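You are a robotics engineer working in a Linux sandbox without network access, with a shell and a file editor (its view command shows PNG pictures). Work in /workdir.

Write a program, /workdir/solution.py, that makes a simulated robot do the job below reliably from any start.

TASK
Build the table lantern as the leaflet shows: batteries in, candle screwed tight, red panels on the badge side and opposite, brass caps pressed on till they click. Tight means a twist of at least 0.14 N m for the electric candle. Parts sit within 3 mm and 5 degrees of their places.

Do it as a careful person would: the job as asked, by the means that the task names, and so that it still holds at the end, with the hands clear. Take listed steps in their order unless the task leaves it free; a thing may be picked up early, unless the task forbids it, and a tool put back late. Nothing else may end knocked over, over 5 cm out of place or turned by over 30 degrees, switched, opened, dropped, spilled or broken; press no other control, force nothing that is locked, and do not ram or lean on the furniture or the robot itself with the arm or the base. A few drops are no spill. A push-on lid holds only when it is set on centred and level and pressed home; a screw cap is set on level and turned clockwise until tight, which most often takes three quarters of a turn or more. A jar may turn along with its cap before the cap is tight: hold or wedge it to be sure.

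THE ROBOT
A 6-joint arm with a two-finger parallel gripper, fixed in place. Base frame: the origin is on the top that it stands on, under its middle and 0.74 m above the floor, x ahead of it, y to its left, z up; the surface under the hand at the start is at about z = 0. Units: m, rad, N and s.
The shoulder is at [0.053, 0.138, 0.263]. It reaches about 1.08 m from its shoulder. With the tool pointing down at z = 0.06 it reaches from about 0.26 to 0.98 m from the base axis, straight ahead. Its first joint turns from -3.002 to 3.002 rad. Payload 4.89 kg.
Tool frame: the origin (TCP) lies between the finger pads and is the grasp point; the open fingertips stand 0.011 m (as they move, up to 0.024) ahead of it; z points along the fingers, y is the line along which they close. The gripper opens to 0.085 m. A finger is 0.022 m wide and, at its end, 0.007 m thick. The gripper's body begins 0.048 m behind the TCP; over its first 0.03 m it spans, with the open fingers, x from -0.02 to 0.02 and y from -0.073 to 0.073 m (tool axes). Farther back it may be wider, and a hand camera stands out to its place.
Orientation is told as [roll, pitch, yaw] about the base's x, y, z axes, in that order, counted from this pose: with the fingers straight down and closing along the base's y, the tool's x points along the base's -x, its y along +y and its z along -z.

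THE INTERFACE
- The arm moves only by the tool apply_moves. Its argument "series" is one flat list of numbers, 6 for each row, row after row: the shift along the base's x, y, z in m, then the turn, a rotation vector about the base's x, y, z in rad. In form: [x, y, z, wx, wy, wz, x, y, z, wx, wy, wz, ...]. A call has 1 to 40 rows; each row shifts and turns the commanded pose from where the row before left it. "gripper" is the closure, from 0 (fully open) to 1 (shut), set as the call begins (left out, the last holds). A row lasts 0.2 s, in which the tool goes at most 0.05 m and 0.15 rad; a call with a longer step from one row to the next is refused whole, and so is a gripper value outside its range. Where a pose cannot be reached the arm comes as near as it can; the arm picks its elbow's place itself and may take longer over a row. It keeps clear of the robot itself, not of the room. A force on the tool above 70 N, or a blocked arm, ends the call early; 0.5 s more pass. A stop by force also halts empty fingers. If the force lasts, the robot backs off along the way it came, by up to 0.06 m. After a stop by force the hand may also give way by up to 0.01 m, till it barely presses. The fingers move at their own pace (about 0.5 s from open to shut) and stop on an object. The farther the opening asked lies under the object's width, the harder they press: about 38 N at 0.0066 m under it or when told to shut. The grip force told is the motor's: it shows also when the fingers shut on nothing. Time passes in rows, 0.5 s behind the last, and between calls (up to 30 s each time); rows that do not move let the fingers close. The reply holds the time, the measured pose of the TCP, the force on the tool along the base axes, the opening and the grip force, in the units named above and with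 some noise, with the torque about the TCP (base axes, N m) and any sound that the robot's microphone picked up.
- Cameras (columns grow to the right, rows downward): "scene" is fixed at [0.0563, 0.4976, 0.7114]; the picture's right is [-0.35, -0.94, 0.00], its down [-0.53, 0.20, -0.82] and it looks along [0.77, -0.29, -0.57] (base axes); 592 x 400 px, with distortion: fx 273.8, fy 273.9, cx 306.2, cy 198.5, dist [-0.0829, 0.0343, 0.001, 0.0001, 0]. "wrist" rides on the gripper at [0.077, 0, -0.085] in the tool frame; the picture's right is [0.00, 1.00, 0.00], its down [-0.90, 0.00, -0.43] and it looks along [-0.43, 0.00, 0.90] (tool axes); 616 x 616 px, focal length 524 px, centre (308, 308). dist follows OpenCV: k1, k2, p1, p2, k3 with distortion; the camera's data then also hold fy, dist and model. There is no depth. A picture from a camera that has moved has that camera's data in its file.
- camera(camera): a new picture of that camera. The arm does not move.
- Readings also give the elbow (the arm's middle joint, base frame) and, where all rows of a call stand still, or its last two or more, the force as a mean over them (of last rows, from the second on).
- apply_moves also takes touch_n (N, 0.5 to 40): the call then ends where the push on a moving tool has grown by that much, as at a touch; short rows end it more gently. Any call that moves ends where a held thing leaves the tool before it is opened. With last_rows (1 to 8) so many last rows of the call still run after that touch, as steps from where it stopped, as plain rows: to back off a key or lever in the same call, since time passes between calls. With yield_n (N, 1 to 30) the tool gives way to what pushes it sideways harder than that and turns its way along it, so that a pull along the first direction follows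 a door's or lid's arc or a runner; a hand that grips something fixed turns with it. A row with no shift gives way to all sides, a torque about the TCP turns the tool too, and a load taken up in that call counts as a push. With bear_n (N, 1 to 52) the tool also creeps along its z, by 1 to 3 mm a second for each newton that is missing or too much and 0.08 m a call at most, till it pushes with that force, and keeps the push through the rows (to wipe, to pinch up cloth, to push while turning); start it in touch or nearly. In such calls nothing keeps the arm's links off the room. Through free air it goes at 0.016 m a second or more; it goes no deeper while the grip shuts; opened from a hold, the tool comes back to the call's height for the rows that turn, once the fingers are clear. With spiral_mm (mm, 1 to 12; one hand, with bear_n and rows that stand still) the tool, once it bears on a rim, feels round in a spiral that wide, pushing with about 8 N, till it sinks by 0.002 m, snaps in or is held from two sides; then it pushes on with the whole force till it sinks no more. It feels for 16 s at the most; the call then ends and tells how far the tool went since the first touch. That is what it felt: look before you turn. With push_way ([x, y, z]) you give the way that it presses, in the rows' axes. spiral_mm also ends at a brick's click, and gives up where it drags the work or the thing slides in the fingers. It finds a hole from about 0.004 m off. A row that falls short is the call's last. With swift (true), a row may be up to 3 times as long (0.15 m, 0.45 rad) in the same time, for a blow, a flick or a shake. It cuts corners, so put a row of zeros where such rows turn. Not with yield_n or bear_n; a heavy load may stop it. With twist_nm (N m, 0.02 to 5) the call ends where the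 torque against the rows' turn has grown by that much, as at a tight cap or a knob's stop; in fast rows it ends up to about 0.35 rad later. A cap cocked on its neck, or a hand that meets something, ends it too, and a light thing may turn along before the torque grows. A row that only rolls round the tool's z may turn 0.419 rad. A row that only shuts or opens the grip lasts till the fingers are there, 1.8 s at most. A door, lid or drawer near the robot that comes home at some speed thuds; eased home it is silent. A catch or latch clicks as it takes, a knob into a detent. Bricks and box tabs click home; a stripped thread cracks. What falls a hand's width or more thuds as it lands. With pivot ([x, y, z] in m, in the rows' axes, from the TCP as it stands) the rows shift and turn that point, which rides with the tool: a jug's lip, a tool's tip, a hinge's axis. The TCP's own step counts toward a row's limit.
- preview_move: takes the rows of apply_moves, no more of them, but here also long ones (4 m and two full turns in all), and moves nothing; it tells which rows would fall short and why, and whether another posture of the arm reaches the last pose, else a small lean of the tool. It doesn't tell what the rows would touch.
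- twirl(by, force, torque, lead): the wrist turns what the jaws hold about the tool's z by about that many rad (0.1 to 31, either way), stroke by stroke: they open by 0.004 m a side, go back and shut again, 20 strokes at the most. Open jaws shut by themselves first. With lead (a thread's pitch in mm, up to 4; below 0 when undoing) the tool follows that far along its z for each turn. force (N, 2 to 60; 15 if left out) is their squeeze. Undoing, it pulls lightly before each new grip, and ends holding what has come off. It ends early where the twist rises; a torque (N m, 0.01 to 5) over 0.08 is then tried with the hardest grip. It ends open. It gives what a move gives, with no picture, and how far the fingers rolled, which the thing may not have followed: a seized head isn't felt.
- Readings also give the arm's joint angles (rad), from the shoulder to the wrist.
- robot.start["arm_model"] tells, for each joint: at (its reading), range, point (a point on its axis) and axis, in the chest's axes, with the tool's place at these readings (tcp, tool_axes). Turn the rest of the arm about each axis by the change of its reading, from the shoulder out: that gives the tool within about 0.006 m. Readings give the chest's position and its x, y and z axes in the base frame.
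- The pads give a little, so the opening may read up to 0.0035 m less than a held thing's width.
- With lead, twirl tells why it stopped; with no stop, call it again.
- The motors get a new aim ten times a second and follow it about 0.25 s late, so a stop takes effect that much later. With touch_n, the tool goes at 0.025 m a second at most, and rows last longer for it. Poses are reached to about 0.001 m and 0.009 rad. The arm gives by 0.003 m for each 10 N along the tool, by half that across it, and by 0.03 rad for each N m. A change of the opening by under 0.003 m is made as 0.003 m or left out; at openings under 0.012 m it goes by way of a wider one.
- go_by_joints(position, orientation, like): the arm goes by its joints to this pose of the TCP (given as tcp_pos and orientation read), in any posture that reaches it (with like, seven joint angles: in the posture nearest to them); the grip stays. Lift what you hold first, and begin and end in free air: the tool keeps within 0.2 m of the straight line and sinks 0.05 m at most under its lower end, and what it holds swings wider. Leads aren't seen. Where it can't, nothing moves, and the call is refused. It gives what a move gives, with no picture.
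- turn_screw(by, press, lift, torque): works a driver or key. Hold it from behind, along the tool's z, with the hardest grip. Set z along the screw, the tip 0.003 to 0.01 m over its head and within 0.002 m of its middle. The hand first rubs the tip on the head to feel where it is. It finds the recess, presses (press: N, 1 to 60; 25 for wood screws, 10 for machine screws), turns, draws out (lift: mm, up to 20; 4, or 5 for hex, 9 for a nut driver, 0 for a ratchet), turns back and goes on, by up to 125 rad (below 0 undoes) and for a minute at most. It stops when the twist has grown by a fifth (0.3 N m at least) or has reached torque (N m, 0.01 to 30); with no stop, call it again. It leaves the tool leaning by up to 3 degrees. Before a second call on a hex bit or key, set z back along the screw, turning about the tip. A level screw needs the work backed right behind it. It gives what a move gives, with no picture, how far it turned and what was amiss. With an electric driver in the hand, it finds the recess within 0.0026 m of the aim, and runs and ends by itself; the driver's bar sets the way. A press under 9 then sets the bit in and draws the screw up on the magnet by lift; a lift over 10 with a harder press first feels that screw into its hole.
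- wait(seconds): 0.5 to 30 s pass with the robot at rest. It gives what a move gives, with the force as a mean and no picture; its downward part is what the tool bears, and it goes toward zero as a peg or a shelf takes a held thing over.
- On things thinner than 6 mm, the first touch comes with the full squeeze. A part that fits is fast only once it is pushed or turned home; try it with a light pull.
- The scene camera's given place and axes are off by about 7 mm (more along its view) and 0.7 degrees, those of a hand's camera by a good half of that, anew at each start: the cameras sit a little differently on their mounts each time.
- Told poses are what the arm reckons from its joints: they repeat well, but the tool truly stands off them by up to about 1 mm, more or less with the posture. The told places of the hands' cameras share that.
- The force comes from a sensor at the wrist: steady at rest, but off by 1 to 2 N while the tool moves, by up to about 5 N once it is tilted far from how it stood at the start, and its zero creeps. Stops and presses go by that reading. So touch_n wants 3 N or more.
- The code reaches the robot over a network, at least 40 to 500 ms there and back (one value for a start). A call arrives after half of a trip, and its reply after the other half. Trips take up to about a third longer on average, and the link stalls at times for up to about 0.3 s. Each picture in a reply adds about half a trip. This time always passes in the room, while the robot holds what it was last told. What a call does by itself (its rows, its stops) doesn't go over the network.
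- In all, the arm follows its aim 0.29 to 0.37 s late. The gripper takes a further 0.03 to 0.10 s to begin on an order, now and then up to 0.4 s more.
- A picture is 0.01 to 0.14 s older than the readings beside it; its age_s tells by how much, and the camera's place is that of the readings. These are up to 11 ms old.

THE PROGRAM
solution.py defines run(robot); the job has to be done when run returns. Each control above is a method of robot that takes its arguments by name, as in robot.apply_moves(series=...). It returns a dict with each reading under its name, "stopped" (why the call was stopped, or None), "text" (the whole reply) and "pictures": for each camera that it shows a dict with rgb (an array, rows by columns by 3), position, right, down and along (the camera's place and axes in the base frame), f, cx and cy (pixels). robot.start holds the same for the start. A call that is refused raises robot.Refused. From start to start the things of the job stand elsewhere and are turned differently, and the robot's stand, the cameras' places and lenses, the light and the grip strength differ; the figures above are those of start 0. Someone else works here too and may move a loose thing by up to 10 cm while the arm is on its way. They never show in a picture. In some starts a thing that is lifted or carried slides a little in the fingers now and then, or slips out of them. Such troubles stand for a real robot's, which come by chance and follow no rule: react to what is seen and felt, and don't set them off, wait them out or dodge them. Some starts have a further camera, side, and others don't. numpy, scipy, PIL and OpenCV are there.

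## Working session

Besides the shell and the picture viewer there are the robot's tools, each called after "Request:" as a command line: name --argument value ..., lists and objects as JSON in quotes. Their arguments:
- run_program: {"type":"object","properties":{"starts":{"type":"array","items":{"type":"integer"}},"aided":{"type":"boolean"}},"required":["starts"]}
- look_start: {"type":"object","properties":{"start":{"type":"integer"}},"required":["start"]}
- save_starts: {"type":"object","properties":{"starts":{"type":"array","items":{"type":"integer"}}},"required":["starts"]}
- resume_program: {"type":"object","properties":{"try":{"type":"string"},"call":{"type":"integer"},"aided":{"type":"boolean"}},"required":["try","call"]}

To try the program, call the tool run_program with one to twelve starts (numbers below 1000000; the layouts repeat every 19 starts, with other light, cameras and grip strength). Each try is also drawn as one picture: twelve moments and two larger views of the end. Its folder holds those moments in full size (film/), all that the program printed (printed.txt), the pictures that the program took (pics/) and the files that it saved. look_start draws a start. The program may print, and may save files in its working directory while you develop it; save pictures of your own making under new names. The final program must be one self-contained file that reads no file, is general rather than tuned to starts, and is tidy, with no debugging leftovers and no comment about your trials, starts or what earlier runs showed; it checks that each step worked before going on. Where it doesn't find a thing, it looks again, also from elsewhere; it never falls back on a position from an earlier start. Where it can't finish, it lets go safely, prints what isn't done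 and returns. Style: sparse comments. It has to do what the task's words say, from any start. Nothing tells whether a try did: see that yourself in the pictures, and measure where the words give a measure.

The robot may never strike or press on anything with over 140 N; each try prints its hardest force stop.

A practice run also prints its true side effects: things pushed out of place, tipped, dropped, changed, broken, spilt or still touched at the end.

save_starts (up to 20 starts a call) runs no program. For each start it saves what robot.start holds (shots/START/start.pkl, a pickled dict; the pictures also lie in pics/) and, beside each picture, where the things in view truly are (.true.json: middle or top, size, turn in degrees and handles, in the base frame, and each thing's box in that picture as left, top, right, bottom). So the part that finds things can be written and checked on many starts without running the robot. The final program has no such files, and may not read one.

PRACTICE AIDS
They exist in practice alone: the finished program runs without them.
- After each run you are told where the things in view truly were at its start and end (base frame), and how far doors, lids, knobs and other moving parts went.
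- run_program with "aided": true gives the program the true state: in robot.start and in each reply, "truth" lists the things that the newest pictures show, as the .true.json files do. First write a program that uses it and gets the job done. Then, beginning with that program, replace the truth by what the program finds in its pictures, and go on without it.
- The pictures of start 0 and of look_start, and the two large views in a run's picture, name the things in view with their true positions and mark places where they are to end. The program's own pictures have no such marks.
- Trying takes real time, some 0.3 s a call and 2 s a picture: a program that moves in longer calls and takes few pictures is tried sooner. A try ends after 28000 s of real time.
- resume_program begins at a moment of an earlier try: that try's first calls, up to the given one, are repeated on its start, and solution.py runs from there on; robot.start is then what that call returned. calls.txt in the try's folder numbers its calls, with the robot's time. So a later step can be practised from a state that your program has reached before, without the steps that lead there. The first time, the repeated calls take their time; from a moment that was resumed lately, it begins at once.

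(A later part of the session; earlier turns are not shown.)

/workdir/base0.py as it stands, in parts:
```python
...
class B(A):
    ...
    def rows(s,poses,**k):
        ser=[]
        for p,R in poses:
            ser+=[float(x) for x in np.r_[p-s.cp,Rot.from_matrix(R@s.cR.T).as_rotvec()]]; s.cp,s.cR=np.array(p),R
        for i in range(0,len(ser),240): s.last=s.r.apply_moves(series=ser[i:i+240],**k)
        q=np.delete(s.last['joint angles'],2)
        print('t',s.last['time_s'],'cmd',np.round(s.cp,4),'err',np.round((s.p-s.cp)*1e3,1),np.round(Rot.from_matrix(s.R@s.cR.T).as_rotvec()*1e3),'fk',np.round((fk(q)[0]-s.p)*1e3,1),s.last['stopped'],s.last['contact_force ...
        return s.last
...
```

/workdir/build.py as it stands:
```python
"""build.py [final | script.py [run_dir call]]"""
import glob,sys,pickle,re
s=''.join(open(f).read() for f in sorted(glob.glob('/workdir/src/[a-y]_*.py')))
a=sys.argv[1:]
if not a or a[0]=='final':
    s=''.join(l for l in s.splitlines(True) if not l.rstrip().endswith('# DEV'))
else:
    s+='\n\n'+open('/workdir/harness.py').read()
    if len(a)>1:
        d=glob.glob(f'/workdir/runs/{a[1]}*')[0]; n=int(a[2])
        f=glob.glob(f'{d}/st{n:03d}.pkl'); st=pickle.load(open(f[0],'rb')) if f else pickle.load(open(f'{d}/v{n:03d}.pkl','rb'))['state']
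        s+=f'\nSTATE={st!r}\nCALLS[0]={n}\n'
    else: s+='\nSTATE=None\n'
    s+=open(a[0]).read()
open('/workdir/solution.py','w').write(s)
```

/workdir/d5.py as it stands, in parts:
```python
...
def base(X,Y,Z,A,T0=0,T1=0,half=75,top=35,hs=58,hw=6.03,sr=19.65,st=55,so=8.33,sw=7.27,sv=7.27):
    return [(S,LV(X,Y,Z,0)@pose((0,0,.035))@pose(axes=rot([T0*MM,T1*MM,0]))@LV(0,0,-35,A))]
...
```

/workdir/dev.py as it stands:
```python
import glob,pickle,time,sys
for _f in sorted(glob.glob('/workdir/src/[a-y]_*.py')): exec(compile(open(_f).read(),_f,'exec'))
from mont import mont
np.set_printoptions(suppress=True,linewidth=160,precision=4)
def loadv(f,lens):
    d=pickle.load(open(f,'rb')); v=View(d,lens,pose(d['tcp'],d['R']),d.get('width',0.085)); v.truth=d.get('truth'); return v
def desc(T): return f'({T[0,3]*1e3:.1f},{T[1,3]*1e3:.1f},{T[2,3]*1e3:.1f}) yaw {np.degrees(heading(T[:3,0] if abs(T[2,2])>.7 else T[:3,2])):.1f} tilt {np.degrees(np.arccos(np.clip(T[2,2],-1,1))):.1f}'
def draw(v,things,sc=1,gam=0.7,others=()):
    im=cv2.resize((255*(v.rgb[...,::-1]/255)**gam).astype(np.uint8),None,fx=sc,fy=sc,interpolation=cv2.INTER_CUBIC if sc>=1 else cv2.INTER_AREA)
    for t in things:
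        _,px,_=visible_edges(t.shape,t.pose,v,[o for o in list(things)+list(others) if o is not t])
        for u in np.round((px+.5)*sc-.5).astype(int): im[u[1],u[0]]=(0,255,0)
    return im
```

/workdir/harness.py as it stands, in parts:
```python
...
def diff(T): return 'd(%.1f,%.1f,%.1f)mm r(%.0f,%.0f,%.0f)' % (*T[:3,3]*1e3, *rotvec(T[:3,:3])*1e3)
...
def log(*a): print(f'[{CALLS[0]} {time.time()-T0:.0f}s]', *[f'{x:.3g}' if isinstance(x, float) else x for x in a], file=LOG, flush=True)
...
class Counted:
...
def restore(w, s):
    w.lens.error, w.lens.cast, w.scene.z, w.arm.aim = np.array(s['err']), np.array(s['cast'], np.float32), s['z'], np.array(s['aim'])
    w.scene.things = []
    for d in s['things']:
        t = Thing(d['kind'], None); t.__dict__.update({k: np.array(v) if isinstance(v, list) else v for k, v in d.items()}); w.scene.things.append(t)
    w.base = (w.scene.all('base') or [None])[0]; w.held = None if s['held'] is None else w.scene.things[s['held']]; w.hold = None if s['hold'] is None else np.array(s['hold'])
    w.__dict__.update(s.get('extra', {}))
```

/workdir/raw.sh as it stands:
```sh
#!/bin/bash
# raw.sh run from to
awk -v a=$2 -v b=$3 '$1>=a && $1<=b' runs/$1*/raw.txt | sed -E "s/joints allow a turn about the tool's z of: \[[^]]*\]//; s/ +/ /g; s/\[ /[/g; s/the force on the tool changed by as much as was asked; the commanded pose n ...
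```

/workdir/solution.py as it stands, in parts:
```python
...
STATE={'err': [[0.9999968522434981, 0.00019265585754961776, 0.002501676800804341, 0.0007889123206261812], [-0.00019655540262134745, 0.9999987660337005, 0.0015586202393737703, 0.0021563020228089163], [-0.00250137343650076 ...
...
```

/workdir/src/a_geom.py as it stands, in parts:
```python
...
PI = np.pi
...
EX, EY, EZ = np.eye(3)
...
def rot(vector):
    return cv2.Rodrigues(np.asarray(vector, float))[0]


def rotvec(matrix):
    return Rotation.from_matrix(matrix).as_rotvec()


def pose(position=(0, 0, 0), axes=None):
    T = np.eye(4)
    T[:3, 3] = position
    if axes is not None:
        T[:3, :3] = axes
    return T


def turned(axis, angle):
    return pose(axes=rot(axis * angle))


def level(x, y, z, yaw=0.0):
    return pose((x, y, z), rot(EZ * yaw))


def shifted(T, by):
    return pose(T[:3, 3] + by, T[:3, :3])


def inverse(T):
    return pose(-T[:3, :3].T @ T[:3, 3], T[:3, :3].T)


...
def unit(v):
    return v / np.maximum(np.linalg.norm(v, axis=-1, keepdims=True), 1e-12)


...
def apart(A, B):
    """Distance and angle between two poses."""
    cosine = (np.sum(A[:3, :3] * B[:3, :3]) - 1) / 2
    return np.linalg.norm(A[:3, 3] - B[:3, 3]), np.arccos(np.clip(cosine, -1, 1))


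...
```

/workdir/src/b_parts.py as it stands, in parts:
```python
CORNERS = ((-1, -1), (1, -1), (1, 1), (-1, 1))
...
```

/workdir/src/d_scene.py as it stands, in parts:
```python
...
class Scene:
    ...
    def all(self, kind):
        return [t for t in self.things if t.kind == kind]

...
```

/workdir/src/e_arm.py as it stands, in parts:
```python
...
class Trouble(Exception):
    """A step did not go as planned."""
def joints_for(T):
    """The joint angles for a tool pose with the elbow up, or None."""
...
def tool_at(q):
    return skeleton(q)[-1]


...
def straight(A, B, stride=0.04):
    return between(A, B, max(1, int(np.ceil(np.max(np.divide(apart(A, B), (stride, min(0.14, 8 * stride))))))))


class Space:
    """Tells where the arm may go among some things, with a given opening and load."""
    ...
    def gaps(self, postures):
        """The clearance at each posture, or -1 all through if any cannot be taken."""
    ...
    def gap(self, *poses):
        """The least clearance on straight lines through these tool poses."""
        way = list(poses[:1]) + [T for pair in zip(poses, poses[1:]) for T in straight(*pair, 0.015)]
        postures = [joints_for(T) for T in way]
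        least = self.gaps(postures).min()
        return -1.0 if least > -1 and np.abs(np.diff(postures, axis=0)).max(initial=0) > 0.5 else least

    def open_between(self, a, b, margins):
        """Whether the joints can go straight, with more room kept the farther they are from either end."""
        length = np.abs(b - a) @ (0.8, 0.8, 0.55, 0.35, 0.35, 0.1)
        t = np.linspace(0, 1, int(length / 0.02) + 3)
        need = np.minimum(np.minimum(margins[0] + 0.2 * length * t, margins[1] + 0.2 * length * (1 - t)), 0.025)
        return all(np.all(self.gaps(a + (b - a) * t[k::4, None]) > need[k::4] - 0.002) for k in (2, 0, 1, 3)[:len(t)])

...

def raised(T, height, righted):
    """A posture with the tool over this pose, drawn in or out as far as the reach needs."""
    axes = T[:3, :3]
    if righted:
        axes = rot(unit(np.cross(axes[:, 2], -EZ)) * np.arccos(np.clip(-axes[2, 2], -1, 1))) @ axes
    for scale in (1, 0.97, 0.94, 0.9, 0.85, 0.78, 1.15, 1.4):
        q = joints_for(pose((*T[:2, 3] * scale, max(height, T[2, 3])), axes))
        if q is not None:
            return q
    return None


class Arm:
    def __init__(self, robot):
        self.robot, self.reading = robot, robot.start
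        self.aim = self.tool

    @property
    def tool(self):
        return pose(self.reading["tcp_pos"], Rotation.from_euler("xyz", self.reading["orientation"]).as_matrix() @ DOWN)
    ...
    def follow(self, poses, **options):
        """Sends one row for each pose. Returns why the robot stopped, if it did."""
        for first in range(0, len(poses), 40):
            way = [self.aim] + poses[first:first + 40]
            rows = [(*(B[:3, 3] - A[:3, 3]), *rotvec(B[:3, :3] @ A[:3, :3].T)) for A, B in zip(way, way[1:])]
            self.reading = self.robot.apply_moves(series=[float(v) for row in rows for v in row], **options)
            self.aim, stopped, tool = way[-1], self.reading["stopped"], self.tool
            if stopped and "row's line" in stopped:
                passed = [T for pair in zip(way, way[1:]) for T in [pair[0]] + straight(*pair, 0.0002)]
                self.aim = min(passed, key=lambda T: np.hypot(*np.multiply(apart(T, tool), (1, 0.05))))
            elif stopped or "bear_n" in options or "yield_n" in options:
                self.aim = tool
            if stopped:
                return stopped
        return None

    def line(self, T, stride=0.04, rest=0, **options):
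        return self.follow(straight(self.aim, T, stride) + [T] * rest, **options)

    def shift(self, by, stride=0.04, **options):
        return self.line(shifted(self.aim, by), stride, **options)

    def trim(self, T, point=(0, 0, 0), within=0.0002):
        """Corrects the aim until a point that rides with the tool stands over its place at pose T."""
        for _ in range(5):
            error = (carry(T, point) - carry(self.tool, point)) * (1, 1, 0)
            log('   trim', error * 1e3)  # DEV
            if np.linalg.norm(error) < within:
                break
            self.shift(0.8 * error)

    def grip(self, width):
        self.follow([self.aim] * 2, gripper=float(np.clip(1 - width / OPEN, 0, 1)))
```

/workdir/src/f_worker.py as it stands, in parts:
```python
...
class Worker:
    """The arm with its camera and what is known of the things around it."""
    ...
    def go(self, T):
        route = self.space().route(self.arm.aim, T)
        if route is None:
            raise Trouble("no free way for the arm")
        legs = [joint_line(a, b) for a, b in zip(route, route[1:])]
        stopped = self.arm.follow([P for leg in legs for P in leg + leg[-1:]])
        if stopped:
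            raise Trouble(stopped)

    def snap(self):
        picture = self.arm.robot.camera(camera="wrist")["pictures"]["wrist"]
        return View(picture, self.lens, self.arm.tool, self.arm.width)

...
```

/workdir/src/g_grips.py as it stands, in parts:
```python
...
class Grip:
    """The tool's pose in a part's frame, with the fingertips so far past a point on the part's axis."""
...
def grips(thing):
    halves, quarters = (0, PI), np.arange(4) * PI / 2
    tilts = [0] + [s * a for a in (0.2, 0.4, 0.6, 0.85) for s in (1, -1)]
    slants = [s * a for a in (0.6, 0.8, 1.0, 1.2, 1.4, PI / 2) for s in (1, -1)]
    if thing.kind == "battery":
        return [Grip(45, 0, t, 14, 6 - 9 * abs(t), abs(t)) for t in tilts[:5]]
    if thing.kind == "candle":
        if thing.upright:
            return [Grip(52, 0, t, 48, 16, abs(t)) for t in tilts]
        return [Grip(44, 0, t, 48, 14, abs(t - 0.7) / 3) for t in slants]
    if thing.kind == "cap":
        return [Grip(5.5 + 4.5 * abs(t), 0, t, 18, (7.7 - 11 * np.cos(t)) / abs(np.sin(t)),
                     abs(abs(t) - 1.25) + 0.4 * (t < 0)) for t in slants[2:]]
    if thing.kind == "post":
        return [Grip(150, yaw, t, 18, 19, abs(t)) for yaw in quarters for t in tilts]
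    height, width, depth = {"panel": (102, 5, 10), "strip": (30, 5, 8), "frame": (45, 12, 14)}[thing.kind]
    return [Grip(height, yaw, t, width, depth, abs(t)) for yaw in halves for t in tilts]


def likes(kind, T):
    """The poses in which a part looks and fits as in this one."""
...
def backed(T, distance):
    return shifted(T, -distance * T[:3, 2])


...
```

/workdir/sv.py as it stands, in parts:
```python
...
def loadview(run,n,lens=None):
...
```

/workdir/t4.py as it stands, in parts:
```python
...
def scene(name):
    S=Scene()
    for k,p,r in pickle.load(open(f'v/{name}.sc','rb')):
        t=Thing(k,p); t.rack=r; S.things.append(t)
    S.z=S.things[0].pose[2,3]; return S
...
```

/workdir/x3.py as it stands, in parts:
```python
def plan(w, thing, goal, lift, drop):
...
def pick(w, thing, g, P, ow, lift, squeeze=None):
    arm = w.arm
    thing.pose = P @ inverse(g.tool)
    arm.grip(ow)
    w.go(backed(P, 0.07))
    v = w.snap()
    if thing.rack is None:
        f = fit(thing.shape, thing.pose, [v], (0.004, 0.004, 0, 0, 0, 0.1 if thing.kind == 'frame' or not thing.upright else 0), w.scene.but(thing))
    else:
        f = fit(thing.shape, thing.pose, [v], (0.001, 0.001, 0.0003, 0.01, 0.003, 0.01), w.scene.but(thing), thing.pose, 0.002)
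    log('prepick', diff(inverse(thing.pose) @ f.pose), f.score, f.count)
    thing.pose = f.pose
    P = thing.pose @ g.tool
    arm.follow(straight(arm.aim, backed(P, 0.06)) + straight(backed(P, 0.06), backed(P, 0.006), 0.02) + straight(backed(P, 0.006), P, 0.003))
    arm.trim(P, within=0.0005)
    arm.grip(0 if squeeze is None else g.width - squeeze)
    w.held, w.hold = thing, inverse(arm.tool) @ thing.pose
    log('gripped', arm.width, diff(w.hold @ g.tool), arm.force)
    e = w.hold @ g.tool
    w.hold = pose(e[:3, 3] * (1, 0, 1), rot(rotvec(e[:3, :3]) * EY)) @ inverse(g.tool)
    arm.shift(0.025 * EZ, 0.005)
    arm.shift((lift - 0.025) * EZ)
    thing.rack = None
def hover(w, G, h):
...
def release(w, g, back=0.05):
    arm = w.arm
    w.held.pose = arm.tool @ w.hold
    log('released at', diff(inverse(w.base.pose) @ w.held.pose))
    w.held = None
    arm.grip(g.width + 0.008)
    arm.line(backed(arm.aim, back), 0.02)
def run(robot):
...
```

```bash
cd /workdir && head -3 runs/008_start22/calls.txt; tail -2 runs/008_start22/calls.txt; cat runs/009_start22/log.txt; ./raw.sh 009 66 80
```

```text
1 1.6 s apply_moves
2 4.5 s apply_moves
3 4.8 s camera
55 108.5 s camera
56 110.3 s apply_moves
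[46 20s] [0.  0.3 0. ] [ 0.63  0.07 -0.  ]
[47 22s] [0.  0.6 0. ] [ 0.63  0.07 -0.  ]
[48 23s] [0.  0.9 0. ] [ 0.63  0.07 -0.  ]
[49 25s] [0.  1.2 0. ] [ 0.13  1.57 -0.1 ]
[50 26s] [0.  1.5 0. ] [ 0.23  1.47 -0.  ]
[51 27s] [0.  1.8 0. ] [ 0.23  1.47 -0.  ]
[52 28s] [0.  1.5 0. ] [ 0.23  1.47 -0.  ]
[53 29s] [0.  1.2 0. ] [ 0.23  1.47 -0.  ]
[54 30s] [0.  0.9 0. ] [ 0.23  1.47 -0.  ]
[55 32s] [0.  0.6 0. ] [ 0.73 -0.03 -0.2 ]
[56 33s] [0.  0.3 0. ] [ 0.73 -0.03 -0.2 ]
[57 34s] [0. 0. 0.] [ 0.73 -0.03 -0.2 ]
[58 35s] [0.3 0.  0. ] [ 0.73 -0.03 -0.2 ]
[59 37s] [0.6 0.  0. ] [ 0.73 -0.03 -0.2 ]
[60 38s] [0.9 0.  0. ] [ 1.83 -0.23 -0.3 ]
[61 39s] [1.2 0.  0. ] [ 1.83 -0.23 -0.3 ]
[62 40s] [0.9 0.  0. ] [ 1.73 -0.23 -0.3 ]
[63 42s] [0.6 0.  0. ] [ 1.73 -0.23 -0.3 ]
[64 43s] [0.3 0.  0. ] [ 0.63 -0.03 -0.3 ]
[65 45s] [0. 0. 0.] [ 0.63 -0.03 -0.4 ]
[67 71s] d(-0.6,-1.9,7.1)mm r(5,2,-1179)
[68 72s] d(-0.6,-1.9,7.1)mm r(5,2,-1179)
[69 75s] d(-0.0,-4.1,28.5)mm r(-5,-3,-1179) [-0.4  1.6 -3.6]
[71 106s] d(1.2,-2.1,11.6)mm r(-9,4,-1179)
[72 109s] d(1.2,-2.2,11.6)mm r(-9,4,-1179)
[73 111s] d(3.1,-4.2,32.9)mm r(-8,-5,-1179) [-1.2  2.  -3.7]
66 1 [0. 0. -3. ] {} t 119.4 [668.8 -330.4 139.7] [0.002,-0.007,1.806] F [0.1,0.6,-0.7] M [-0.1,0.02,0.01] w 0.0136 30.5| 
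67 3 [0. 0. 0. ] {'bear_n': 15,'spiral_mm': 3} t 137.2 [669.1 -328.4 125.6] [0.003,0.0,1.806] F [0.4,-2.1,6.0] M [-0.16,0.05,-0.03] w 0.0136 30.4| mean force: [-1.1,-0.34,6.92] the tool went since the first touch: [0.0,0.0021,-0.01]
68 2 [0. 0. 0. ] {} t 138.4 [669.1 -328.4 125.6] [0.003,0.0,1.806] F [0.0,-2.3,5.9] M [-0.11,0.02,-0.02] w 0.0136 30.9| mean force: [0.16,-2.12,6.0] 
69 5 [0. 0. 25. ] {} t 140.4 [668.7 -326.8 147. ] [-0.002,-0.009,1.806] F [0.3,0.2,-12.1] M [-0.02,0.03,-0.02] w 0.0136 30.8| 
70 1 [0.47 -1.07 -11.1 4.59 -1.98 1.09] {} t 141.7 [669.3 -328.1 136.3] [-0.002,-0.011,1.813] F [0.5,0.6,-10.1] M [0.05,0.08,-0.02] w 0.0136 30.5| 
71 3 [0. 0. 0. ] {'bear_n': 15,'spiral_mm': 3} t 160.8 [666.7 -328.4 130.1] [-0.009,-0.005,1.806] F [2.9,-2.6,-2.8] M [-0.22,-0.09,0.03] w 0.0136 30.7| mean force: [0.51,-0.27,-3.58] the tool went since the first touch: [-0.0026,-0.0007,0.0027]
72 2 [0. 0. 0. ] {} t 162.2 [666.7 -328.3 130.1] [-0.009,-0.005,1.806] F [2.9,-2.8,-3.1] M [-0.17,-0.1,0.02] w 0.0136 30.8| mean force: [2.91,-2.7,-2.91] 
73 5 [0. 0. 25. ] {} t 164.1 [665.5 -326.4 151.4] [-0.004,-0.012,1.806] F [0.4,-0.9,-12.0] M [0.12,0.06,-0.01] w 0.0136 30.9| 
```

```bash
cd /workdir && cat > t5.py <<'EOF'
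from sv import *
v=loadview('008',55)
sp=Space(v.things,0.02,0.03)
A=v.tool;B=backed(tool_at(np.array([-0.66,0.45,2.08,2.53,1.57,-0.66])),0.07)
print(sp.gap(A),sp.gap(B))
for t in v.things:
    g=Space([t],-1,0.03).gap(B)
    if g<0.04: print(t.kind,g)
for h in (0.2,0.25,0.3,0.35,0.4):
    a,b=joints_for(B),raised(B,h,False)
    print(h,sp.gaps(a+(b-a)*np.linspace(0,1,10)[:,None])*1e3)
EOF
python3 t5.py
```

```text
0.04 0.01684328119899193
post 0.01684328119899193
0.2 [16.8433 16.6259 16.5695 17.8253 18.8313 18.8965 20.0796 22.5173 25.1607 26.9168]
0.25 [16.8433 16.0432 18.0228 19.0665 23.5763 26.8008 31.864  38.208  40.     40.    ]
0.3 [16.8433 16.3035 17.9385 24.6717 30.386  39.9219 40.     40.     40.     40.    ]
0.35 [16.8433 16.6312 19.6019 29.1024 40.     40.     40.     40.     40.     40.    ]
0.4 [16.8433 15.5868 24.0441 39.0894 40.     40.     40.     40.     40.     40.    ]
```

```bash
cd /workdir && python3 - <<'EOF'
s=open('src/e_arm.py').read()
a=s.index('    def open_between('); b=s.index('def raised(')
s=s[:a]+'''    def open_between(self, a, b, room, first=1.0, last=1.0):
        """Whether the joints can go straight with this much room, or less near a tight end."""
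        length = np.abs(b - a) @ (0.8, 0.8, 0.55, 0.35, 0.35, 0.1)
        t = np.linspace(0, 1, int(length / 0.02) + 4)
        need = np.minimum(np.minimum(0.6 * first + 8 * room * length * t, 0.6 * last + 8 * room * length * (1 - t)), room)
        return all(np.all(self.gaps(a + (b - a) * t[k::4, None]) > need[k::4]) for k in (2, 0, 1, 3))

    def route(self, A, B):
        """Postures that lead from one tool pose to the other, or None."""
        a, b = joints_for(A), joints_for(B)
        if a is None or b is None:
            return None
        first, last = (min(gap, 3 * gap - 0.001) for gap in self.gaps([a, b]))
        for room in (0.025, 0.012, 0.005):
            if self.open_between(a, b, room, first, last):
                return [a, b]
            leaving, coming = [], []
            for height, righted in itertools.product(self.floor + np.arange(0.16, 0.56, 0.065), (False, True)):
                for T, q, gap, found, others in ((A, a, first, leaving, coming), (B, b, last, coming, leaving)):
                    via = raised(T, height, righted)
                    if via is None or any(np.abs(via - v).max() < 0.03 for v in found):
                        continue
                    if self.open_between(q, via, room, gap):
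                        found.append(via)
                        for other in others[:-3:-1]:
                            if self.open_between(via, other, room):
                                return [a, via, other, b] if found is leaving else [a, other, via, b]
        return None


'''+s[b:]
open('src/e_arm.py','w').write(s)
s=open('src/g_grips.py').read()
s=s.replace("[Grip(45, 0, t, 14, 6 - 9 * abs(t), abs(t)) for t in tilts[:5]]","[Grip(41, 0, t, 14, 12, abs(t)) for t in tilts]")
open('src/g_grips.py','w').write(s)
EOF
cat >> x2.py <<'EOF'
def put(w, thing, rel, depth, lift, firm, spiral=3):
    arm = w.arm
    g, P, G, ow = plan(w, thing, w.base.pose @ rel, lift, depth + 0.035)
    pick(w, thing, g, P, ow, lift)
    G = hover(w, G, depth + 0.005)
    T = G @ inverse(w.hold)
    at = lambda: inverse(G) @ arm.tool @ w.hold
    a, b = shifted(T, (depth + 0.002) * EZ), shifted(T, (depth - 0.01) * EZ)
    s = arm.follow(straight(arm.aim, a, 0.002) + straight(a, b, 0.002), touch_n=10)
    log('enter', bool(s), diff(at()), arm.force)
    if at()[2, 3] > depth - 0.0015:
        w.snap()
        arm.follow([arm.aim] * 2, bear_n=15, spiral_mm=spiral)
        log('spiral', diff(at()), arm.force)
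    s = arm.shift(-(at()[2, 3] + 0.015) * EZ, 0.005, touch_n=firm)
    log('home', bool(s), diff(at()), arm.force)
    release(w, g)
    w.snap()
EOF
cat x2.py > x3.py; cat >> x3.py <<'EOF'
def run(robot):
    w = Worker(Counted(robot)); restore(w, STATE); arm = w.arm
    for b, x in zip(w.scene.all('battery'), (-1, 1)):
        put(w, b, pose((x*0.00835, 0, 0.035)), 0.02, 0.06, 35)
    for k, (p, (a, b)) in enumerate(zip(w.scene.all('post'), CORNERS)):
        put(w, p, level(a*0.058, b*0.058, 0.014, k*PI/2), 0.021, 0.05, 30)
EOF
python3 build.py x3.py 007 35
```

```text
(no output)
```

Request:
resume_program --try "007_start22" --call 35

```text
start 22: the program ran to its end; ended at 276 s after 95 calls; force stops 0; side effects: none; picture: runs/010_start22/film.png
truly, at the start (base frame, m): lantern base middle [0.66, -0.329, 0.048], turned 171.0 degrees; lantern battery middle [0.545, -0.209, 0.045], turned 152.0 degrees; lantern battery middle [0.847, -0.224, 0.045], turned -47.0 degrees; grooved post middle [0.59, -0.148, 0.122], turned 90.0 degrees; grooved post middle [0.59, -0.092, 0.122], turned 180.0 degrees; grooved post middle [0.59, -0.038, 0.122], turned 90.0 degrees; grooved post middle [0.59, 0.017, 0.122], turned 0.0 degrees; red paper panel middle [0.63, -0.665, 0.08], turned -180.0 degrees; lattice strip middle [0.795, -0.663, 0.043], turned -180.0 degrees; blue paper panel middle [0.63, -0.61, 0.08], turned -180.0 degrees; lattice strip middle [0.795, -0.608, 0.043], turned -180.0 degrees; red paper panel middle [0.63, -0.555, 0.08], turned -180.0 degrees; lattice strip middle [0.795, -0.553, 0.043], turned -180.0 degrees; blue paper panel middle [0.63, -0.495, 0.08], turned -180.0 degrees; lattice strip middle [0.795, -0.498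, 0.043], turned -180.0 degrees; lantern top frame middle [0.764, -0.026, 0.045], turned 97.0 degrees
truly, at the end (base frame, m): lantern base middle [0.66, -0.329, 0.048], turned 171.0 degrees; lantern battery middle [0.652, -0.328, 0.08], turned -36.0 degrees; lantern battery middle [0.669, -0.331, 0.081], turned 125.0 degrees; grooved post middle [0.727, -0.281, 0.131], turned 171.0 degrees; grooved post middle [0.612, -0.263, 0.131], turned -99.0 degrees; grooved post middle [0.594, -0.377, 0.131], turned -8.0 degrees; grooved post middle [0.708, -0.395, 0.131], turned 81.0 degrees; red paper panel middle [0.63, -0.665, 0.08], turned -180.0 degrees; lattice strip middle [0.795, -0.663, 0.043], turned -180.0 degrees; blue paper panel middle [0.63, -0.61, 0.08], turned -180.0 degrees; lattice strip middle [0.795, -0.608, 0.043], turned -180.0 degrees; red paper panel middle [0.63, -0.555, 0.08], turned -180.0 degrees; lattice strip middle [0.795, -0.553, 0.043], turned -180.0 degrees; blue paper panel middle [0.63, -0.495, 0.08], turned -180.0 degrees; lattice strip middle [0.795, -0.498, 0.043], turned -180.0 degrees; lantern top frame middle [0.764, -0.026, 0.045], turned 97.0 degrees
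```

```bash
cd /workdir; grep -v trim runs/010_start22/log.txt
```

```text
[35 1s] plan 0 d(0.0,0.0,53.3)mm r(0,3142,0) [-0.44  1.    1.04  2.04  1.57 -0.44] [-0.69  0.69  1.55  2.23  1.57  2.61]
[38 6s] prepick d(0.3,0.3,0.0)mm r(0,0,0) 0.674 77
[40 9s] gripped 0.0136 d(-0.0,0.1,-0.3)mm r(0,4,0) [ 0.3 -0.4 -0.1]
[45 24s] base d(-0.2,-0.1,-0.0)mm r(0,0,-0) 0.88 166
[45 24s] held d(1.0,0.2,0.1)mm r(-1,-15,0) foot [ 0.21 -0.27 -0.1 ] 0.701 29
[46 27s] enter True d(-0.4,0.7,15.1)mm r(-1,-4,3) [ 1.2 -0.1 -3.4]
[47 30s] home False d(-2.0,0.4,-2.1)mm r(-1,3,3) [-1.7  3.2 22.4]
[47 30s] released at d(-10.5,0.3,32.9)mm r(-1,3,3)
[50 35s] plan 0 d(0.0,0.0,53.3)mm r(0,3142,0) [-0.66  0.47  2.08  2.55  1.57 -0.66] [-0.71  0.66  1.6   2.26  1.57  2.59]
[53 43s] prepick d(0.3,-0.2,0.0)mm r(0,0,0) 0.67 77
[55 45s] gripped 0.014 d(0.2,0.3,2.1)mm r(-0,2,-2) [0. 0. 0.]
[60 59s] base d(-0.2,-0.0,-0.1)mm r(0,0,0) 0.875 195
[60 59s] held d(0.5,-0.1,0.1)mm r(1,8,-0) foot [ 0.97 -0.01 -0.07] 0.707 22
[61 63s] enter False d(-0.4,0.3,16.0)mm r(-1,-0,7) [1.4 0.9 8.9]
[62 66s] home False d(-1.8,0.3,-8.0)mm r(1,3,7) [ 1.2  3.3 22.2]
[62 66s] released at d(6.4,0.3,26.9)mm r(1,3,7)
[65 71s] plan 0 d(0.0,0.0,155.2)mm r(0,3142,0) [-0.52  0.31  1.94  2.25  1.57 -2.09] [-0.59  0.65  1.37  2.02  1.57  2.71]
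[69 81s] prepick d(-0.2,0.2,0.0)mm r(0,-0,0) 0.709 100
[71 84s] gripped 0.0178 d(-0.1,0.0,1.7)mm r(-4,2,3) [-0.1 -0.8  0.9]
[76 104s] base d(-0.2,0.0,-0.0)mm r(0,0,-0) 0.879 138
[76 104s] held d(-0.6,0.2,-0.1)mm r(-2,-0,0) foot [-0.69 -0.43  0.08] 0.733 70
[77 107s] enter False d(0.4,-0.3,13.7)mm r(-5,-3,5) [-1.2 -0.6  0.2]
[78 110s] home False d(-0.8,-0.0,-6.5)mm r(-5,2,5) [-2.   2.  18.5]
[78 110s] released at d(-59.0,-58.0,7.5)mm r(-5,2,4)
[81 116s] plan 0 d(0.0,0.0,155.2)mm r(2221,-2221,-0) [-0.42  0.28  1.98  2.26  1.57  1.15] [-0.67  0.42  1.75  2.17  1.57 -0.51]
[84 122s] prepick d(-0.2,0.3,-0.0)mm r(2,0,-1) 0.831 100
[86 125s] gripped 0.0178 d(0.1,0.1,2.2)mm r(-4,1,5) [0.6 0.4 0.8]
[91 139s] base d(-0.0,-0.4,-0.0)mm r(0,0,0) 0.889 150
[91 139s] held d(-0.1,0.3,-0.1)mm r(0,1,0) foot [0.01 0.27 0.1 ] 0.733 72
[92 143s] enter False d(0.6,-0.2,12.8)mm r(0,-2,3) [-0.3  0.5  0.4]
[93 147s] home False d(1.0,1.7,-5.4)mm r(5,-4,3) [-1.   2.  19.1]
[93 147s] released at d(56.3,-57.4,8.6)mm r(7,1,1574)
[96 152s] plan 0 d(0.0,0.0,155.2)mm r(0,3142,0) [-0.33  0.27  2.    2.26  1.57 -1.9 ] [-0.82  0.5   1.62  2.12  1.57 -0.67]
[99 158s] prepick d(-0.2,0.1,0.0)mm r(-0,-0,1) 0.687 100
[101 161s] gripped 0.0178 d(0.0,-0.0,3.2)mm r(-7,5,5) [-0.3  0.3  1.6]
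[106 178s] base d(-0.1,0.0,-0.0)mm r(0,0,-1) 0.881 117
[106 178s] held d(-0.2,0.1,0.0)mm r(0,-6,0) foot [ 1.11 -0.11  0.  ] 0.673 75
[107 182s] enter False d(0.6,-0.1,13.9)mm r(-3,-5,7) [ 0.2 -0.3  0.2]
[108 186s] home False d(2.8,-0.7,-5.4)mm r(-3,-12,7) [-0.9  2.2 21.2]
[108 186s] released at d(55.2,58.7,8.6)mm r(-19,5,-3135)
[111 192s] plan 0 d(0.0,0.0,155.2)mm r(0,3142,0) [-0.22  0.27  2.    2.26  1.57 -0.22] [-0.73  0.73  1.22  1.96  1.57 -2.14]
[114 198s] prepick d(0.1,-0.3,0.0)mm r(-1,-0,2) 0.755 100
[120 204s] gripped 0.0178 d(-0.3,0.3,2.4)mm r(-7,2,2) [1.  0.2 0.2]
[125 222s] base d(-0.2,0.1,-0.0)mm r(0,0,1) 0.795 110
[125 222s] held d(-0.1,0.1,-0.0)mm r(-3,-4,0) foot [-0.42  0.77  0.03] 0.753 73
[126 226s] enter False d(0.9,-0.1,14.0)mm r(-1,-2,5) [ 0.2  0.  -0.5]
[127 230s] home False d(-0.5,-0.5,-2.8)mm r(1,1,5) [-3.9  2.8 22.2]
[127 230s] released at d(-58.7,58.5,11.1)mm r(1,0,-1565)
```

```bash
cd /workdir && ./raw.sh 010 46 49;  ./raw.sh 010 107 110; ./raw.sh 010 115 121; python3 sv.py 010 60 65 125 130
```

```text
46 9 [-0.8 0.4 -14.93 -0.96 -14.79 -0.16] {'touch_n': 10} t 101.3 [667.8 -331. 123.1] [-0.002,0.007,2.988] F [1.2,-0.1,-3.4] M [-0.13,0.02,0.01] w 0.0136 30.6 stopped in row 9: TOUCH 
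47 7 [0. 0. -30.13 ] {'touch_n': 35} t 103.5 [669. -330.9 105.9] [-0.002,0.014,2.988] F [-1.7,3.2,22.4] M [0.06,-0.08,0.04] w 0.0136 30.6| 
48 2 [0. 0. 0. ] {'gripper': 0.7411764705882353} t 105.5 [669. -330.9 105.9] [-0.002,0.014,2.988] F [-0.3,0.2,0.0] M [-0.03,-0.06,0.01] w 0.0224 0.1| mean force: [-0.32,0.21,0.08] 
49 3 [-0.54 0.02 50. ] {} t 107.0 [666.5 -330.1 145. ] [-0.002,0.005,2.988] F [0.3,-0.1,0.1] M [0.0,0.04,0.0] w 0.0224 0.0| 
107 8 [-0.14 0. -15. 1.01 5.61 -0.97] {'touch_n': 10} t 233.8 [593.2 -377.1 206.2] [-0.003,-0.004,-0.15] F [0.2,-0.3,0.2] M [0.12,0.04,0.01] w 0.0178 30.9| 
108 6 [0. 0. -28.88 ] {'touch_n': 30} t 235.9 [594.2 -377.9 186.9] [-0.003,-0.011,-0.15] F [-0.9,2.2,21.2] M [0.26,-0.11,-0.01] w 0.0178 30.6| 
109 2 [0. 0. 0. ] {'gripper': 0.6941176470588235} t 238.3 [594.1 -377.8 186.9] [-0.003,-0.011,-0.15] F [-0.3,-0.5,0.1] M [0.06,-0.06,0.0] w 0.0259 0.1| mean force: [-0.41,-0.33,0.08] 
110 3 [0.05 -0.01 50. ] {} t 239.8 [593. -377.2 227.2] [-0.002,-0.001,-0.15] F [0.1,0.3,-1.3] M [-0.06,0.01,-0.01] w 0.0259 0.1| 
115 6 [-0.07 -0.15 -69.96 -0.83 -0.18 1.7 ] {} t 249.0 [590. 17.7 182.5] [-0.007,0.0,0.002] F [0.3,-1.0,0.3] M [0.14,0.03,0.02] w 0.0339 0.0| 
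116 1 [0. -0.44 0. ] {} t 250.1 [590.1 17.7 182.7] [-0.007,0.0,0.002] F [0.3,-1.1,0.5] M [0.16,0.03,0.01] w 0.0339 0.0| 
117 1 [-0.08 -0.44 0. ] {} t 251.2 [589.4 16.7 182.4] [-0.007,0.0,0.002] F [0.1,-0.6,0.6] M [0.09,0.01,0.01] w 0.0339 0.2| 
118 1 [0.48 0.36 0. ] {} t 252.3 [591. 17.2 182.6] [-0.009,0.0,0.002] F [0.6,0.2,0.1] M [-0.04,0.08,0.01] w 0.0339 0.0| 
119 1 [-0.8 -0.04 0. ] {} t 253.4 [590. 17.4 182.2] [-0.007,0.0,0.002] F [0.4,-0.2,-0.2] M [0.02,0.05,0.0] w 0.0339 0.2| 
120 2 [0. 0. 0. ] {'gripper': 1.0} t 255.1 [589.7 16.9 182.4] [-0.007,0.0,0.002] F [1.0,0.2,0.2] M [0.01,0.14,0.01] w 0.0178 30.6| mean force: [0.96,0.15,0.21] 
121 5 [0. 0. 25. ] {} t 257.0 [589.7 17. 207.8] [-0.007,0.0,0.002] F [-0.2,0.2,-0.5] M [-0.04,-0.02,-0.02] w 0.0178 31.6| 
```

View /workdir/v/a.png

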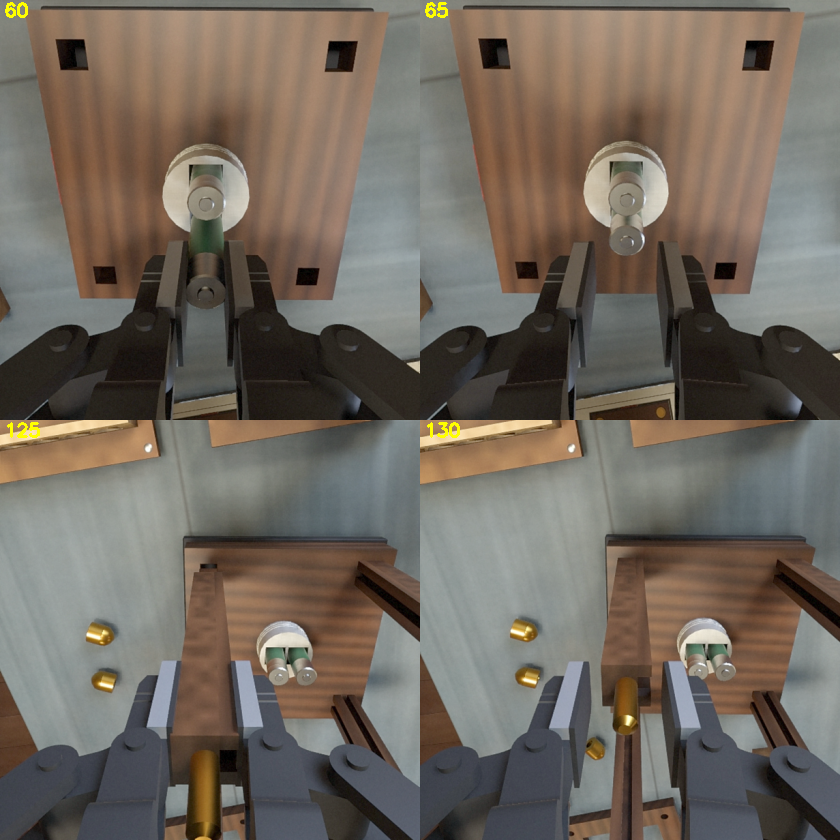

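```bash
cd /workdir && python3 - <<'EOF'
s=open('src/e_arm.py').read()
a=s.index('    def trim('); b=s.index('    def grip(')
s=s[:a]+'''    def fly(self, poses, **options):
        """A move through free air, at whose end the reckoned aim is checked against the reading."""
        stopped = self.follow(poses + poses[-1:], **options)
        if stopped:
            raise Trouble(stopped)
        tool, gain = self.tool, self.doubt / (self.doubt + 1)
        self.aim = pose(self.aim[:3, 3] + gain[:3] * (tool - self.aim)[:3, 3],
                        rot(gain[3:] * rotvec(tool[:3, :3] @ self.aim[:3, :3].T)) @ self.aim[:3, :3])
        self.doubt = gain
        if apart(tool, self.aim)[0] > 0.003:
            self.lose_track()

    def lose_track(self):
        self.aim, self.doubt = self.tool, np.full(6, 50.0)

'''+s[b:]
s=s.replace('''        self.aim = self.tool

    @property
    def tool''','''        self.aim, self.doubt = self.tool, np.full(6, 0.3)

    @property
    def tool''')
s=s.replace('''(1, 0.05))))
''','''(1, 0.05))))
                self.doubt += 50 * unit(np.multiply(rows[-1], (1, 1, 1, 0.05, 0.05, 0.05))) ** 2
''').replace('''                self.aim = tool
''','''                self.lose_track()
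''')
open('src/e_arm.py','w').write(s)
s=open('src/f_worker.py').read()
s=s.replace('''        stopped = self.arm.follow([P for leg in legs for P in leg + leg[-1:]])
        if stopped:
            raise Trouble(stopped)
''','''        self.arm.fly([P for leg in legs for P in leg + leg[-1:]][:-1])
''')
open('src/f_worker.py','w').write(s)
s=open('x2.py').read()
s=s.replace("    arm.trim(P, within=0.0005)\n","").replace("arm.line(backed(arm.aim, back), 0.02)","arm.fly(straight(arm.aim, backed(arm.tool, back), 0.02))")
open('x2.py','w').write(s)
EOF
cat x2.py > x3.py; cat >> x3.py <<'EOF'
def run(robot):
    w = Worker(Counted(robot)); restore(w, STATE); arm = w.arm; arm.doubt[2]=50
    r=w.arm.robot.preview_move(series=[0,0,0.01,0,0,0]); log({k:v for k,v in r.items()})
    thing = w.scene.all('candle')[0]
    g, P, G, ow = plan(w, thing, w.base.pose @ pose((0,0,0.035)), 0.06, 0.085)
    pick(w, thing, g, P, ow, 0.06)
    G = hover(w, G, 0.057)
    T = G @ inverse(w.hold)
    at = lambda: inverse(G) @ arm.tool @ w.hold
    a, b = shifted(T, 0.054 * EZ), shifted(T, 0.024 * EZ)
    s = arm.follow(straight(arm.aim, a, 0.004) + straight(a, b, 0.005), touch_n=8)
    w.snap()
    s = arm.shift(-0.026*EZ, 0.002, touch_n=8)
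    log('enter', bool(s), diff(at()), arm.force)
    if at()[2, 3] > 0.0185:
        arm.follow([arm.aim] * 2, bear_n=10, spiral_mm=3)
        log('spiral', diff(at()), arm.force)
    release(w, g)
    w.snap()
    g = grips(thing)[0]
    sp = Space(w.scene.things, w.scene.z, 0.07)
    P = min((P @ g.tool for P in likes('candle', thing.pose)), key=lambda P: 9 if joints_for(P) is None else abs(joints_for(P)[5]))
    arm.grip(0.07); w.go(backed(P, 0.07)); w.snap()
    arm.fly(straight(arm.aim, P, 0.02)); w.snap()
    arm.reading = arm.robot.twirl(by=12, force=25, torque=0.2, lead=3)
    arm.lose_track()
    w.snap()
EOF
python3 build.py x3.py 010 65
```

```text
(no output)
```

Request:
resume_program --try "010_start22" --call 65

```text
start 22: the program ran to its end; ended at 234 s after 24 calls; force stops 0; side effects: none; picture: runs/011_start22/film.png
truly, at the start (base frame, m): lantern base middle [0.66, -0.329, 0.048], turned 171.0 degrees; lantern battery middle [0.545, -0.209, 0.045], turned 152.0 degrees; lantern battery middle [0.847, -0.224, 0.045], turned -47.0 degrees; grooved post middle [0.59, -0.148, 0.122], turned 90.0 degrees; grooved post middle [0.59, -0.092, 0.122], turned 180.0 degrees; grooved post middle [0.59, -0.038, 0.122], turned 90.0 degrees; grooved post middle [0.59, 0.017, 0.122], turned 0.0 degrees; red paper panel middle [0.63, -0.665, 0.08], turned -180.0 degrees; lattice strip middle [0.795, -0.663, 0.043], turned -180.0 degrees; blue paper panel middle [0.63, -0.61, 0.08], turned -180.0 degrees; lattice strip middle [0.795, -0.608, 0.043], turned -180.0 degrees; red paper panel middle [0.63, -0.555, 0.08], turned -180.0 degrees; lattice strip middle [0.795, -0.553, 0.043], turned -180.0 degrees; blue paper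 panel middle [0.63, -0.495, 0.08], turned -180.0 degrees; lattice strip middle [0.795, -0.498, 0.043], turned -180.0 degrees; lantern top frame middle [0.764, -0.026, 0.045], turned 97.0 degrees
truly, at the end (base frame, m): lantern base middle [0.66, -0.329, 0.048], turned 171.0 degrees; red paper panel middle [0.63, -0.665, 0.08], turned -180.0 degrees; lattice strip middle [0.795, -0.663, 0.043], turned -180.0 degrees; blue paper panel middle [0.63, -0.61, 0.08], turned -180.0 degrees; lattice strip middle [0.795, -0.608, 0.043], turned -180.0 degrees; red paper panel middle [0.63, -0.555, 0.08], turned -180.0 degrees; lattice strip middle [0.795, -0.553, 0.043], turned -180.0 degrees; blue paper panel middle [0.63, -0.495, 0.08], turned -180.0 degrees; lattice strip middle [0.795, -0.498, 0.043], turned -180.0 degrees; lantern top frame middle [0.764, -0.026, 0.045], turned 97.0 degrees; electric candle middle [0.66, -0.329, 0.103], turned 46.0 degrees; corner cap middle [0.822, -0.3, 0.029], turned -25.0 degrees; corner cap middle [0.81, -0.346, 0.029], turned 153.0 degrees; lantern leaflet middle [0.375, -0.409, 0.153], turned 96.0 degrees
```

```bash
cd /workdir; cat runs/011_start22/log.txt; ./raw.sh 011 76 99; ls runs/011*/v*
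```

```text
[66 70s] {'stopped': None, 'text': 'every row is in reach', 'every row is in reach': '', 'pictures': {}}
[66 70s] plan 0.433 d(-4.2,0.0,50.1)mm r(0,2542,0) [ 0.03  1.11  0.96  1.09  1.6  -0.02] [-0.55  0.93  1.09  1.57  1.98  2.45]
[69 78s] prepick d(0.0,0.2,1.0)mm r(-2,-0,0) 0.699 130
[71 82s] gripped 0.0479 d(-0.3,0.4,0.1)mm r(1,3,3) [2.6 1.5 1.2]
[76 99s] base d(0.2,-0.1,-0.1)mm r(0,0,0) 0.82 127
[76 99s] held d(0.4,0.1,-0.0)mm r(1,-16,-1) foot [-0.44 -0.1  -0.12] 0.66 82
[79 107s] enter True d(-0.1,0.1,6.9)mm r(-1,-1,-3) [1.6 1.4 1.4]
[79 107s] released at d(0.1,-0.1,41.8)mm r(-1,-1,390)
77 7 [-0.43 0.27 -33.18 1.92 -16.64 0.61] {'touch_n': 8} t 172.7 [663.3 -328.5 129.3] [0.0,-0.587,-2.906] F [1.1,2.0,0.0] M [-0.25,0.08,0.1] w 0.0479 30.6| 
79 13 [0. 0. -26. ] {'touch_n': 8} t 176.3 [663.8 -328.2 112. ] [0.0,-0.588,-2.908] F [1.6,1.4,1.4] M [-0.22,0.17,0.04] w 0.0479 30.9 stopped in row 12: TOUCH 
80 2 [0. 0. 0. ] {'gripper': 0.3411764705882353} t 177.8 [663.5 -329.2 111.7] [0.0,-0.588,-2.908] F [1.2,1.8,1.0] M [-0.21,0.06,0.07] w 0.056 0.1| mean force: [1.36,1.64,1.14] 
81 4 [26.84 5.32 41.23 0.98 1.32 -3.02] {} t 179.5 [689.7 -323.1 153. ] [0.0,-0.588,-2.908] F [1.2,0.6,-0.1] M [-0.08,0.13,-0.03] w 0.056 0.0| 
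83 2 [0. 0. 0. ] {'gripper': 0.17647058823529405} t 181.6 [689.7 -323. 152.9] [0.0,-0.588,-2.908] F [1.3,0.3,-0.4] M [-0.06,0.17,-0.06] w 0.07 0.0| mean force: [1.12,0.56,-0.14] 
84 24 [-30.46 -6.46 36.14 797.16 -468.97 2210.03] {} t 187.3 [659.6 -329.6 189.1] [-0.005,-0.002,-0.55] F [0.1,0.4,-0.5] M [-0.07,0.02,0.0] w 0.07 0.1| mean force: [0.15,0.31,-0.4] 
86 5 [-0.05 0.11 -69.98 0.86 0.05 -0.24] {} t 189.6 [659.7 -329.6 118.9] [-0.005,-0.002,-0.55] F [0.6,0.9,0.0] M [-0.13,0.1,0.02] w 0.07 0.1| 
88 twirl 1 [0. 0. 0. ] {'by': 12,'force': 25,'torque': 0.2,'lead': 3} t 233.3 [659.4 -329.1 114.7] [-0.009,0.0,-3.126] F [0.6,-0.3,0.1] M [0.02,0.08,0.01] w 0.07 0.1| mean force: [0.39,-0.55,0.04] fingers rolled: 12.008 strokes: 5
runs/011_start22/v069.pkl
runs/011_start22/v076.pkl
runs/011_start22/v078.pkl
runs/011_start22/v082.pkl
runs/011_start22/v085.pkl
runs/011_start22/v087.pkl
runs/011_start22/v089.pkl
```

```bash
cd /workdir && python3 sv.py 011 69 76 78 82 85 89
```

```text
(no output)
```

View /workdir/v/a.png

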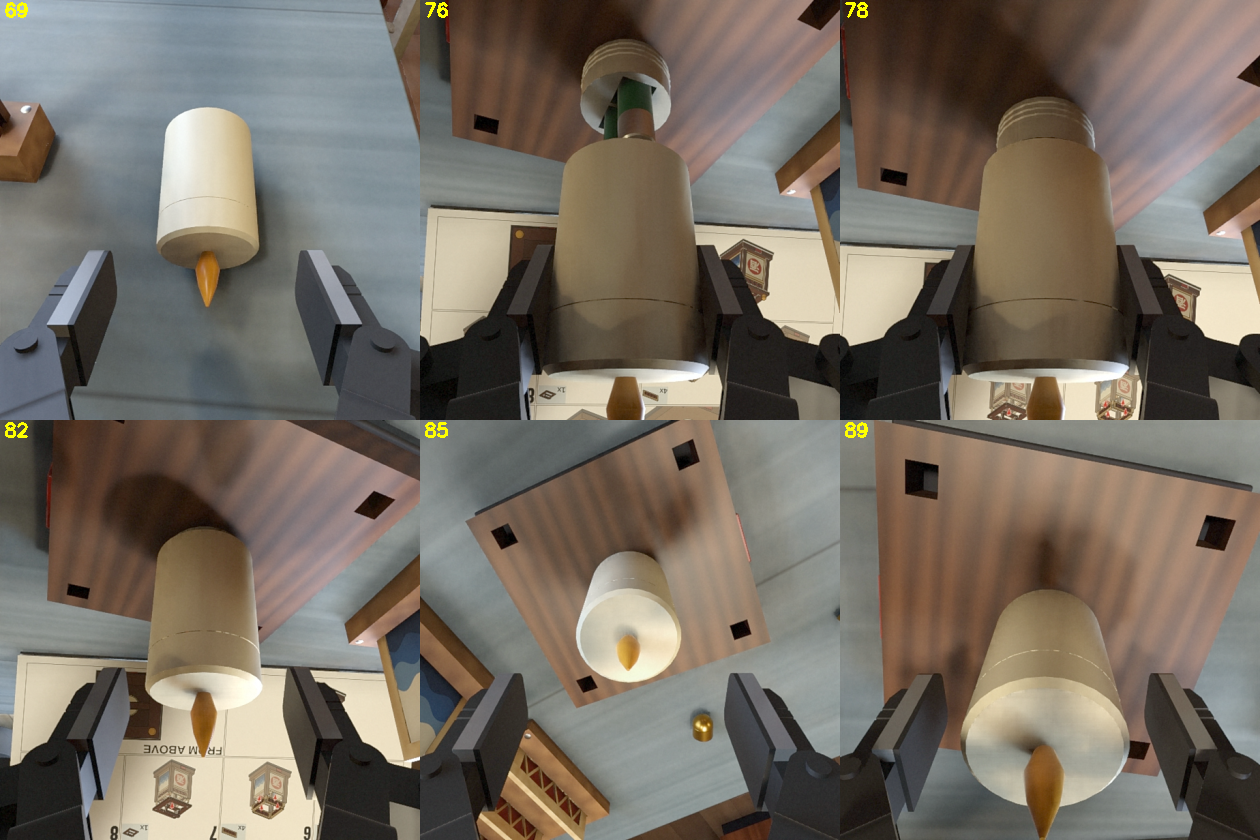

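```bash
cd /workdir && cat x2.py > x3.py; cat >> x3.py <<'EOF'
def run(robot):
    w = Worker(Counted(robot)); restore(w, STATE); arm = w.arm
    for stroke in range(4):
        q = joints_for(arm.aim)
        arm.follow([arm.aim @ turned(EZ, a) for a in np.linspace(0, -2.9 - q[5], 16)[1:]])
        arm.grip(0)
        for k in range(4):
            s = arm.follow([shifted(arm.aim @ turned(EZ, a), -EZ*a*0.003/2/PI) for a in np.linspace(0, 1.44, 9)[1:]], twist_nm=0.2)
            if s: break
        if s:
            arm.follow([arm.aim]*2)
            for k in range(5): arm.line(arm.aim @ turned(EZ, 0.02))
            break
        arm.grip(0.058)
        w.snap()
    arm.grip(0.06)
    w.snap()
EOF
python3 build.py x3.py 011 87
```

```text
(no output)
```

Request:
resume_program --try "011_start22" --call 87

```text
start 22: the program ran to its end; ended at 244 s after 27 calls; force stops 0; side effects: none; picture: runs/012_start22/film.png
truly, at the start (base frame, m): lantern base middle [0.66, -0.329, 0.048], turned 171.0 degrees; lantern battery middle [0.545, -0.209, 0.045], turned 152.0 degrees; lantern battery middle [0.847, -0.224, 0.045], turned -47.0 degrees; grooved post middle [0.59, -0.148, 0.122], turned 90.0 degrees; grooved post middle [0.59, -0.092, 0.122], turned 180.0 degrees; grooved post middle [0.59, -0.038, 0.122], turned 90.0 degrees; grooved post middle [0.59, 0.017, 0.122], turned 0.0 degrees; red paper panel middle [0.63, -0.665, 0.08], turned -180.0 degrees; lattice strip middle [0.795, -0.663, 0.043], turned -180.0 degrees; blue paper panel middle [0.63, -0.61, 0.08], turned -180.0 degrees; lattice strip middle [0.795, -0.608, 0.043], turned -180.0 degrees; red paper panel middle [0.63, -0.555, 0.08], turned -180.0 degrees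; lattice strip middle [0.795, -0.553, 0.043], turned -180.0 degrees; blue paper panel middle [0.63, -0.495, 0.08], turned -180.0 degrees; lattice strip middle [0.795, -0.498, 0.043], turned -180.0 degrees; lantern top frame middle [0.764, -0.026, 0.045], turned 97.0 degrees
truly, at the end (base frame, m): lantern base middle [0.66, -0.329, 0.048], turned 170.0 degrees; red paper panel middle [0.63, -0.665, 0.08], turned -180.0 degrees; lattice strip middle [0.795, -0.663, 0.043], turned -180.0 degrees; blue paper panel middle [0.63, -0.61, 0.08], turned -180.0 degrees; lattice strip middle [0.795, -0.608, 0.043], turned -180.0 degrees; red paper panel middle [0.63, -0.555, 0.08], turned -180.0 degrees; lattice strip middle [0.795, -0.553, 0.043], turned -180.0 degrees; blue paper panel middle [0.63, -0.495, 0.08], turned -180.0 degrees; lattice strip middle [0.795, -0.498, 0.043], turned -180.0 degrees; lantern top frame middle [0.764, -0.026, 0.045], turned 97.0 degrees; electric candle middle [0.66, -0.329, 0.103], turned 15.0 degrees; corner cap middle [0.822, -0.3, 0.029], turned -25.0 degrees; corner cap middle [0.652, -0.127, 0.029], turned -145.0 degrees; corner cap middle [0.774, -0.2, 0.029], turned 120.0 degrees; corner cap middle [0.81, -0.346, 0.029], turned 153.0 degrees; lantern leaflet middle [0.375, -0.409, 0.153], turned 96.0 degrees
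```

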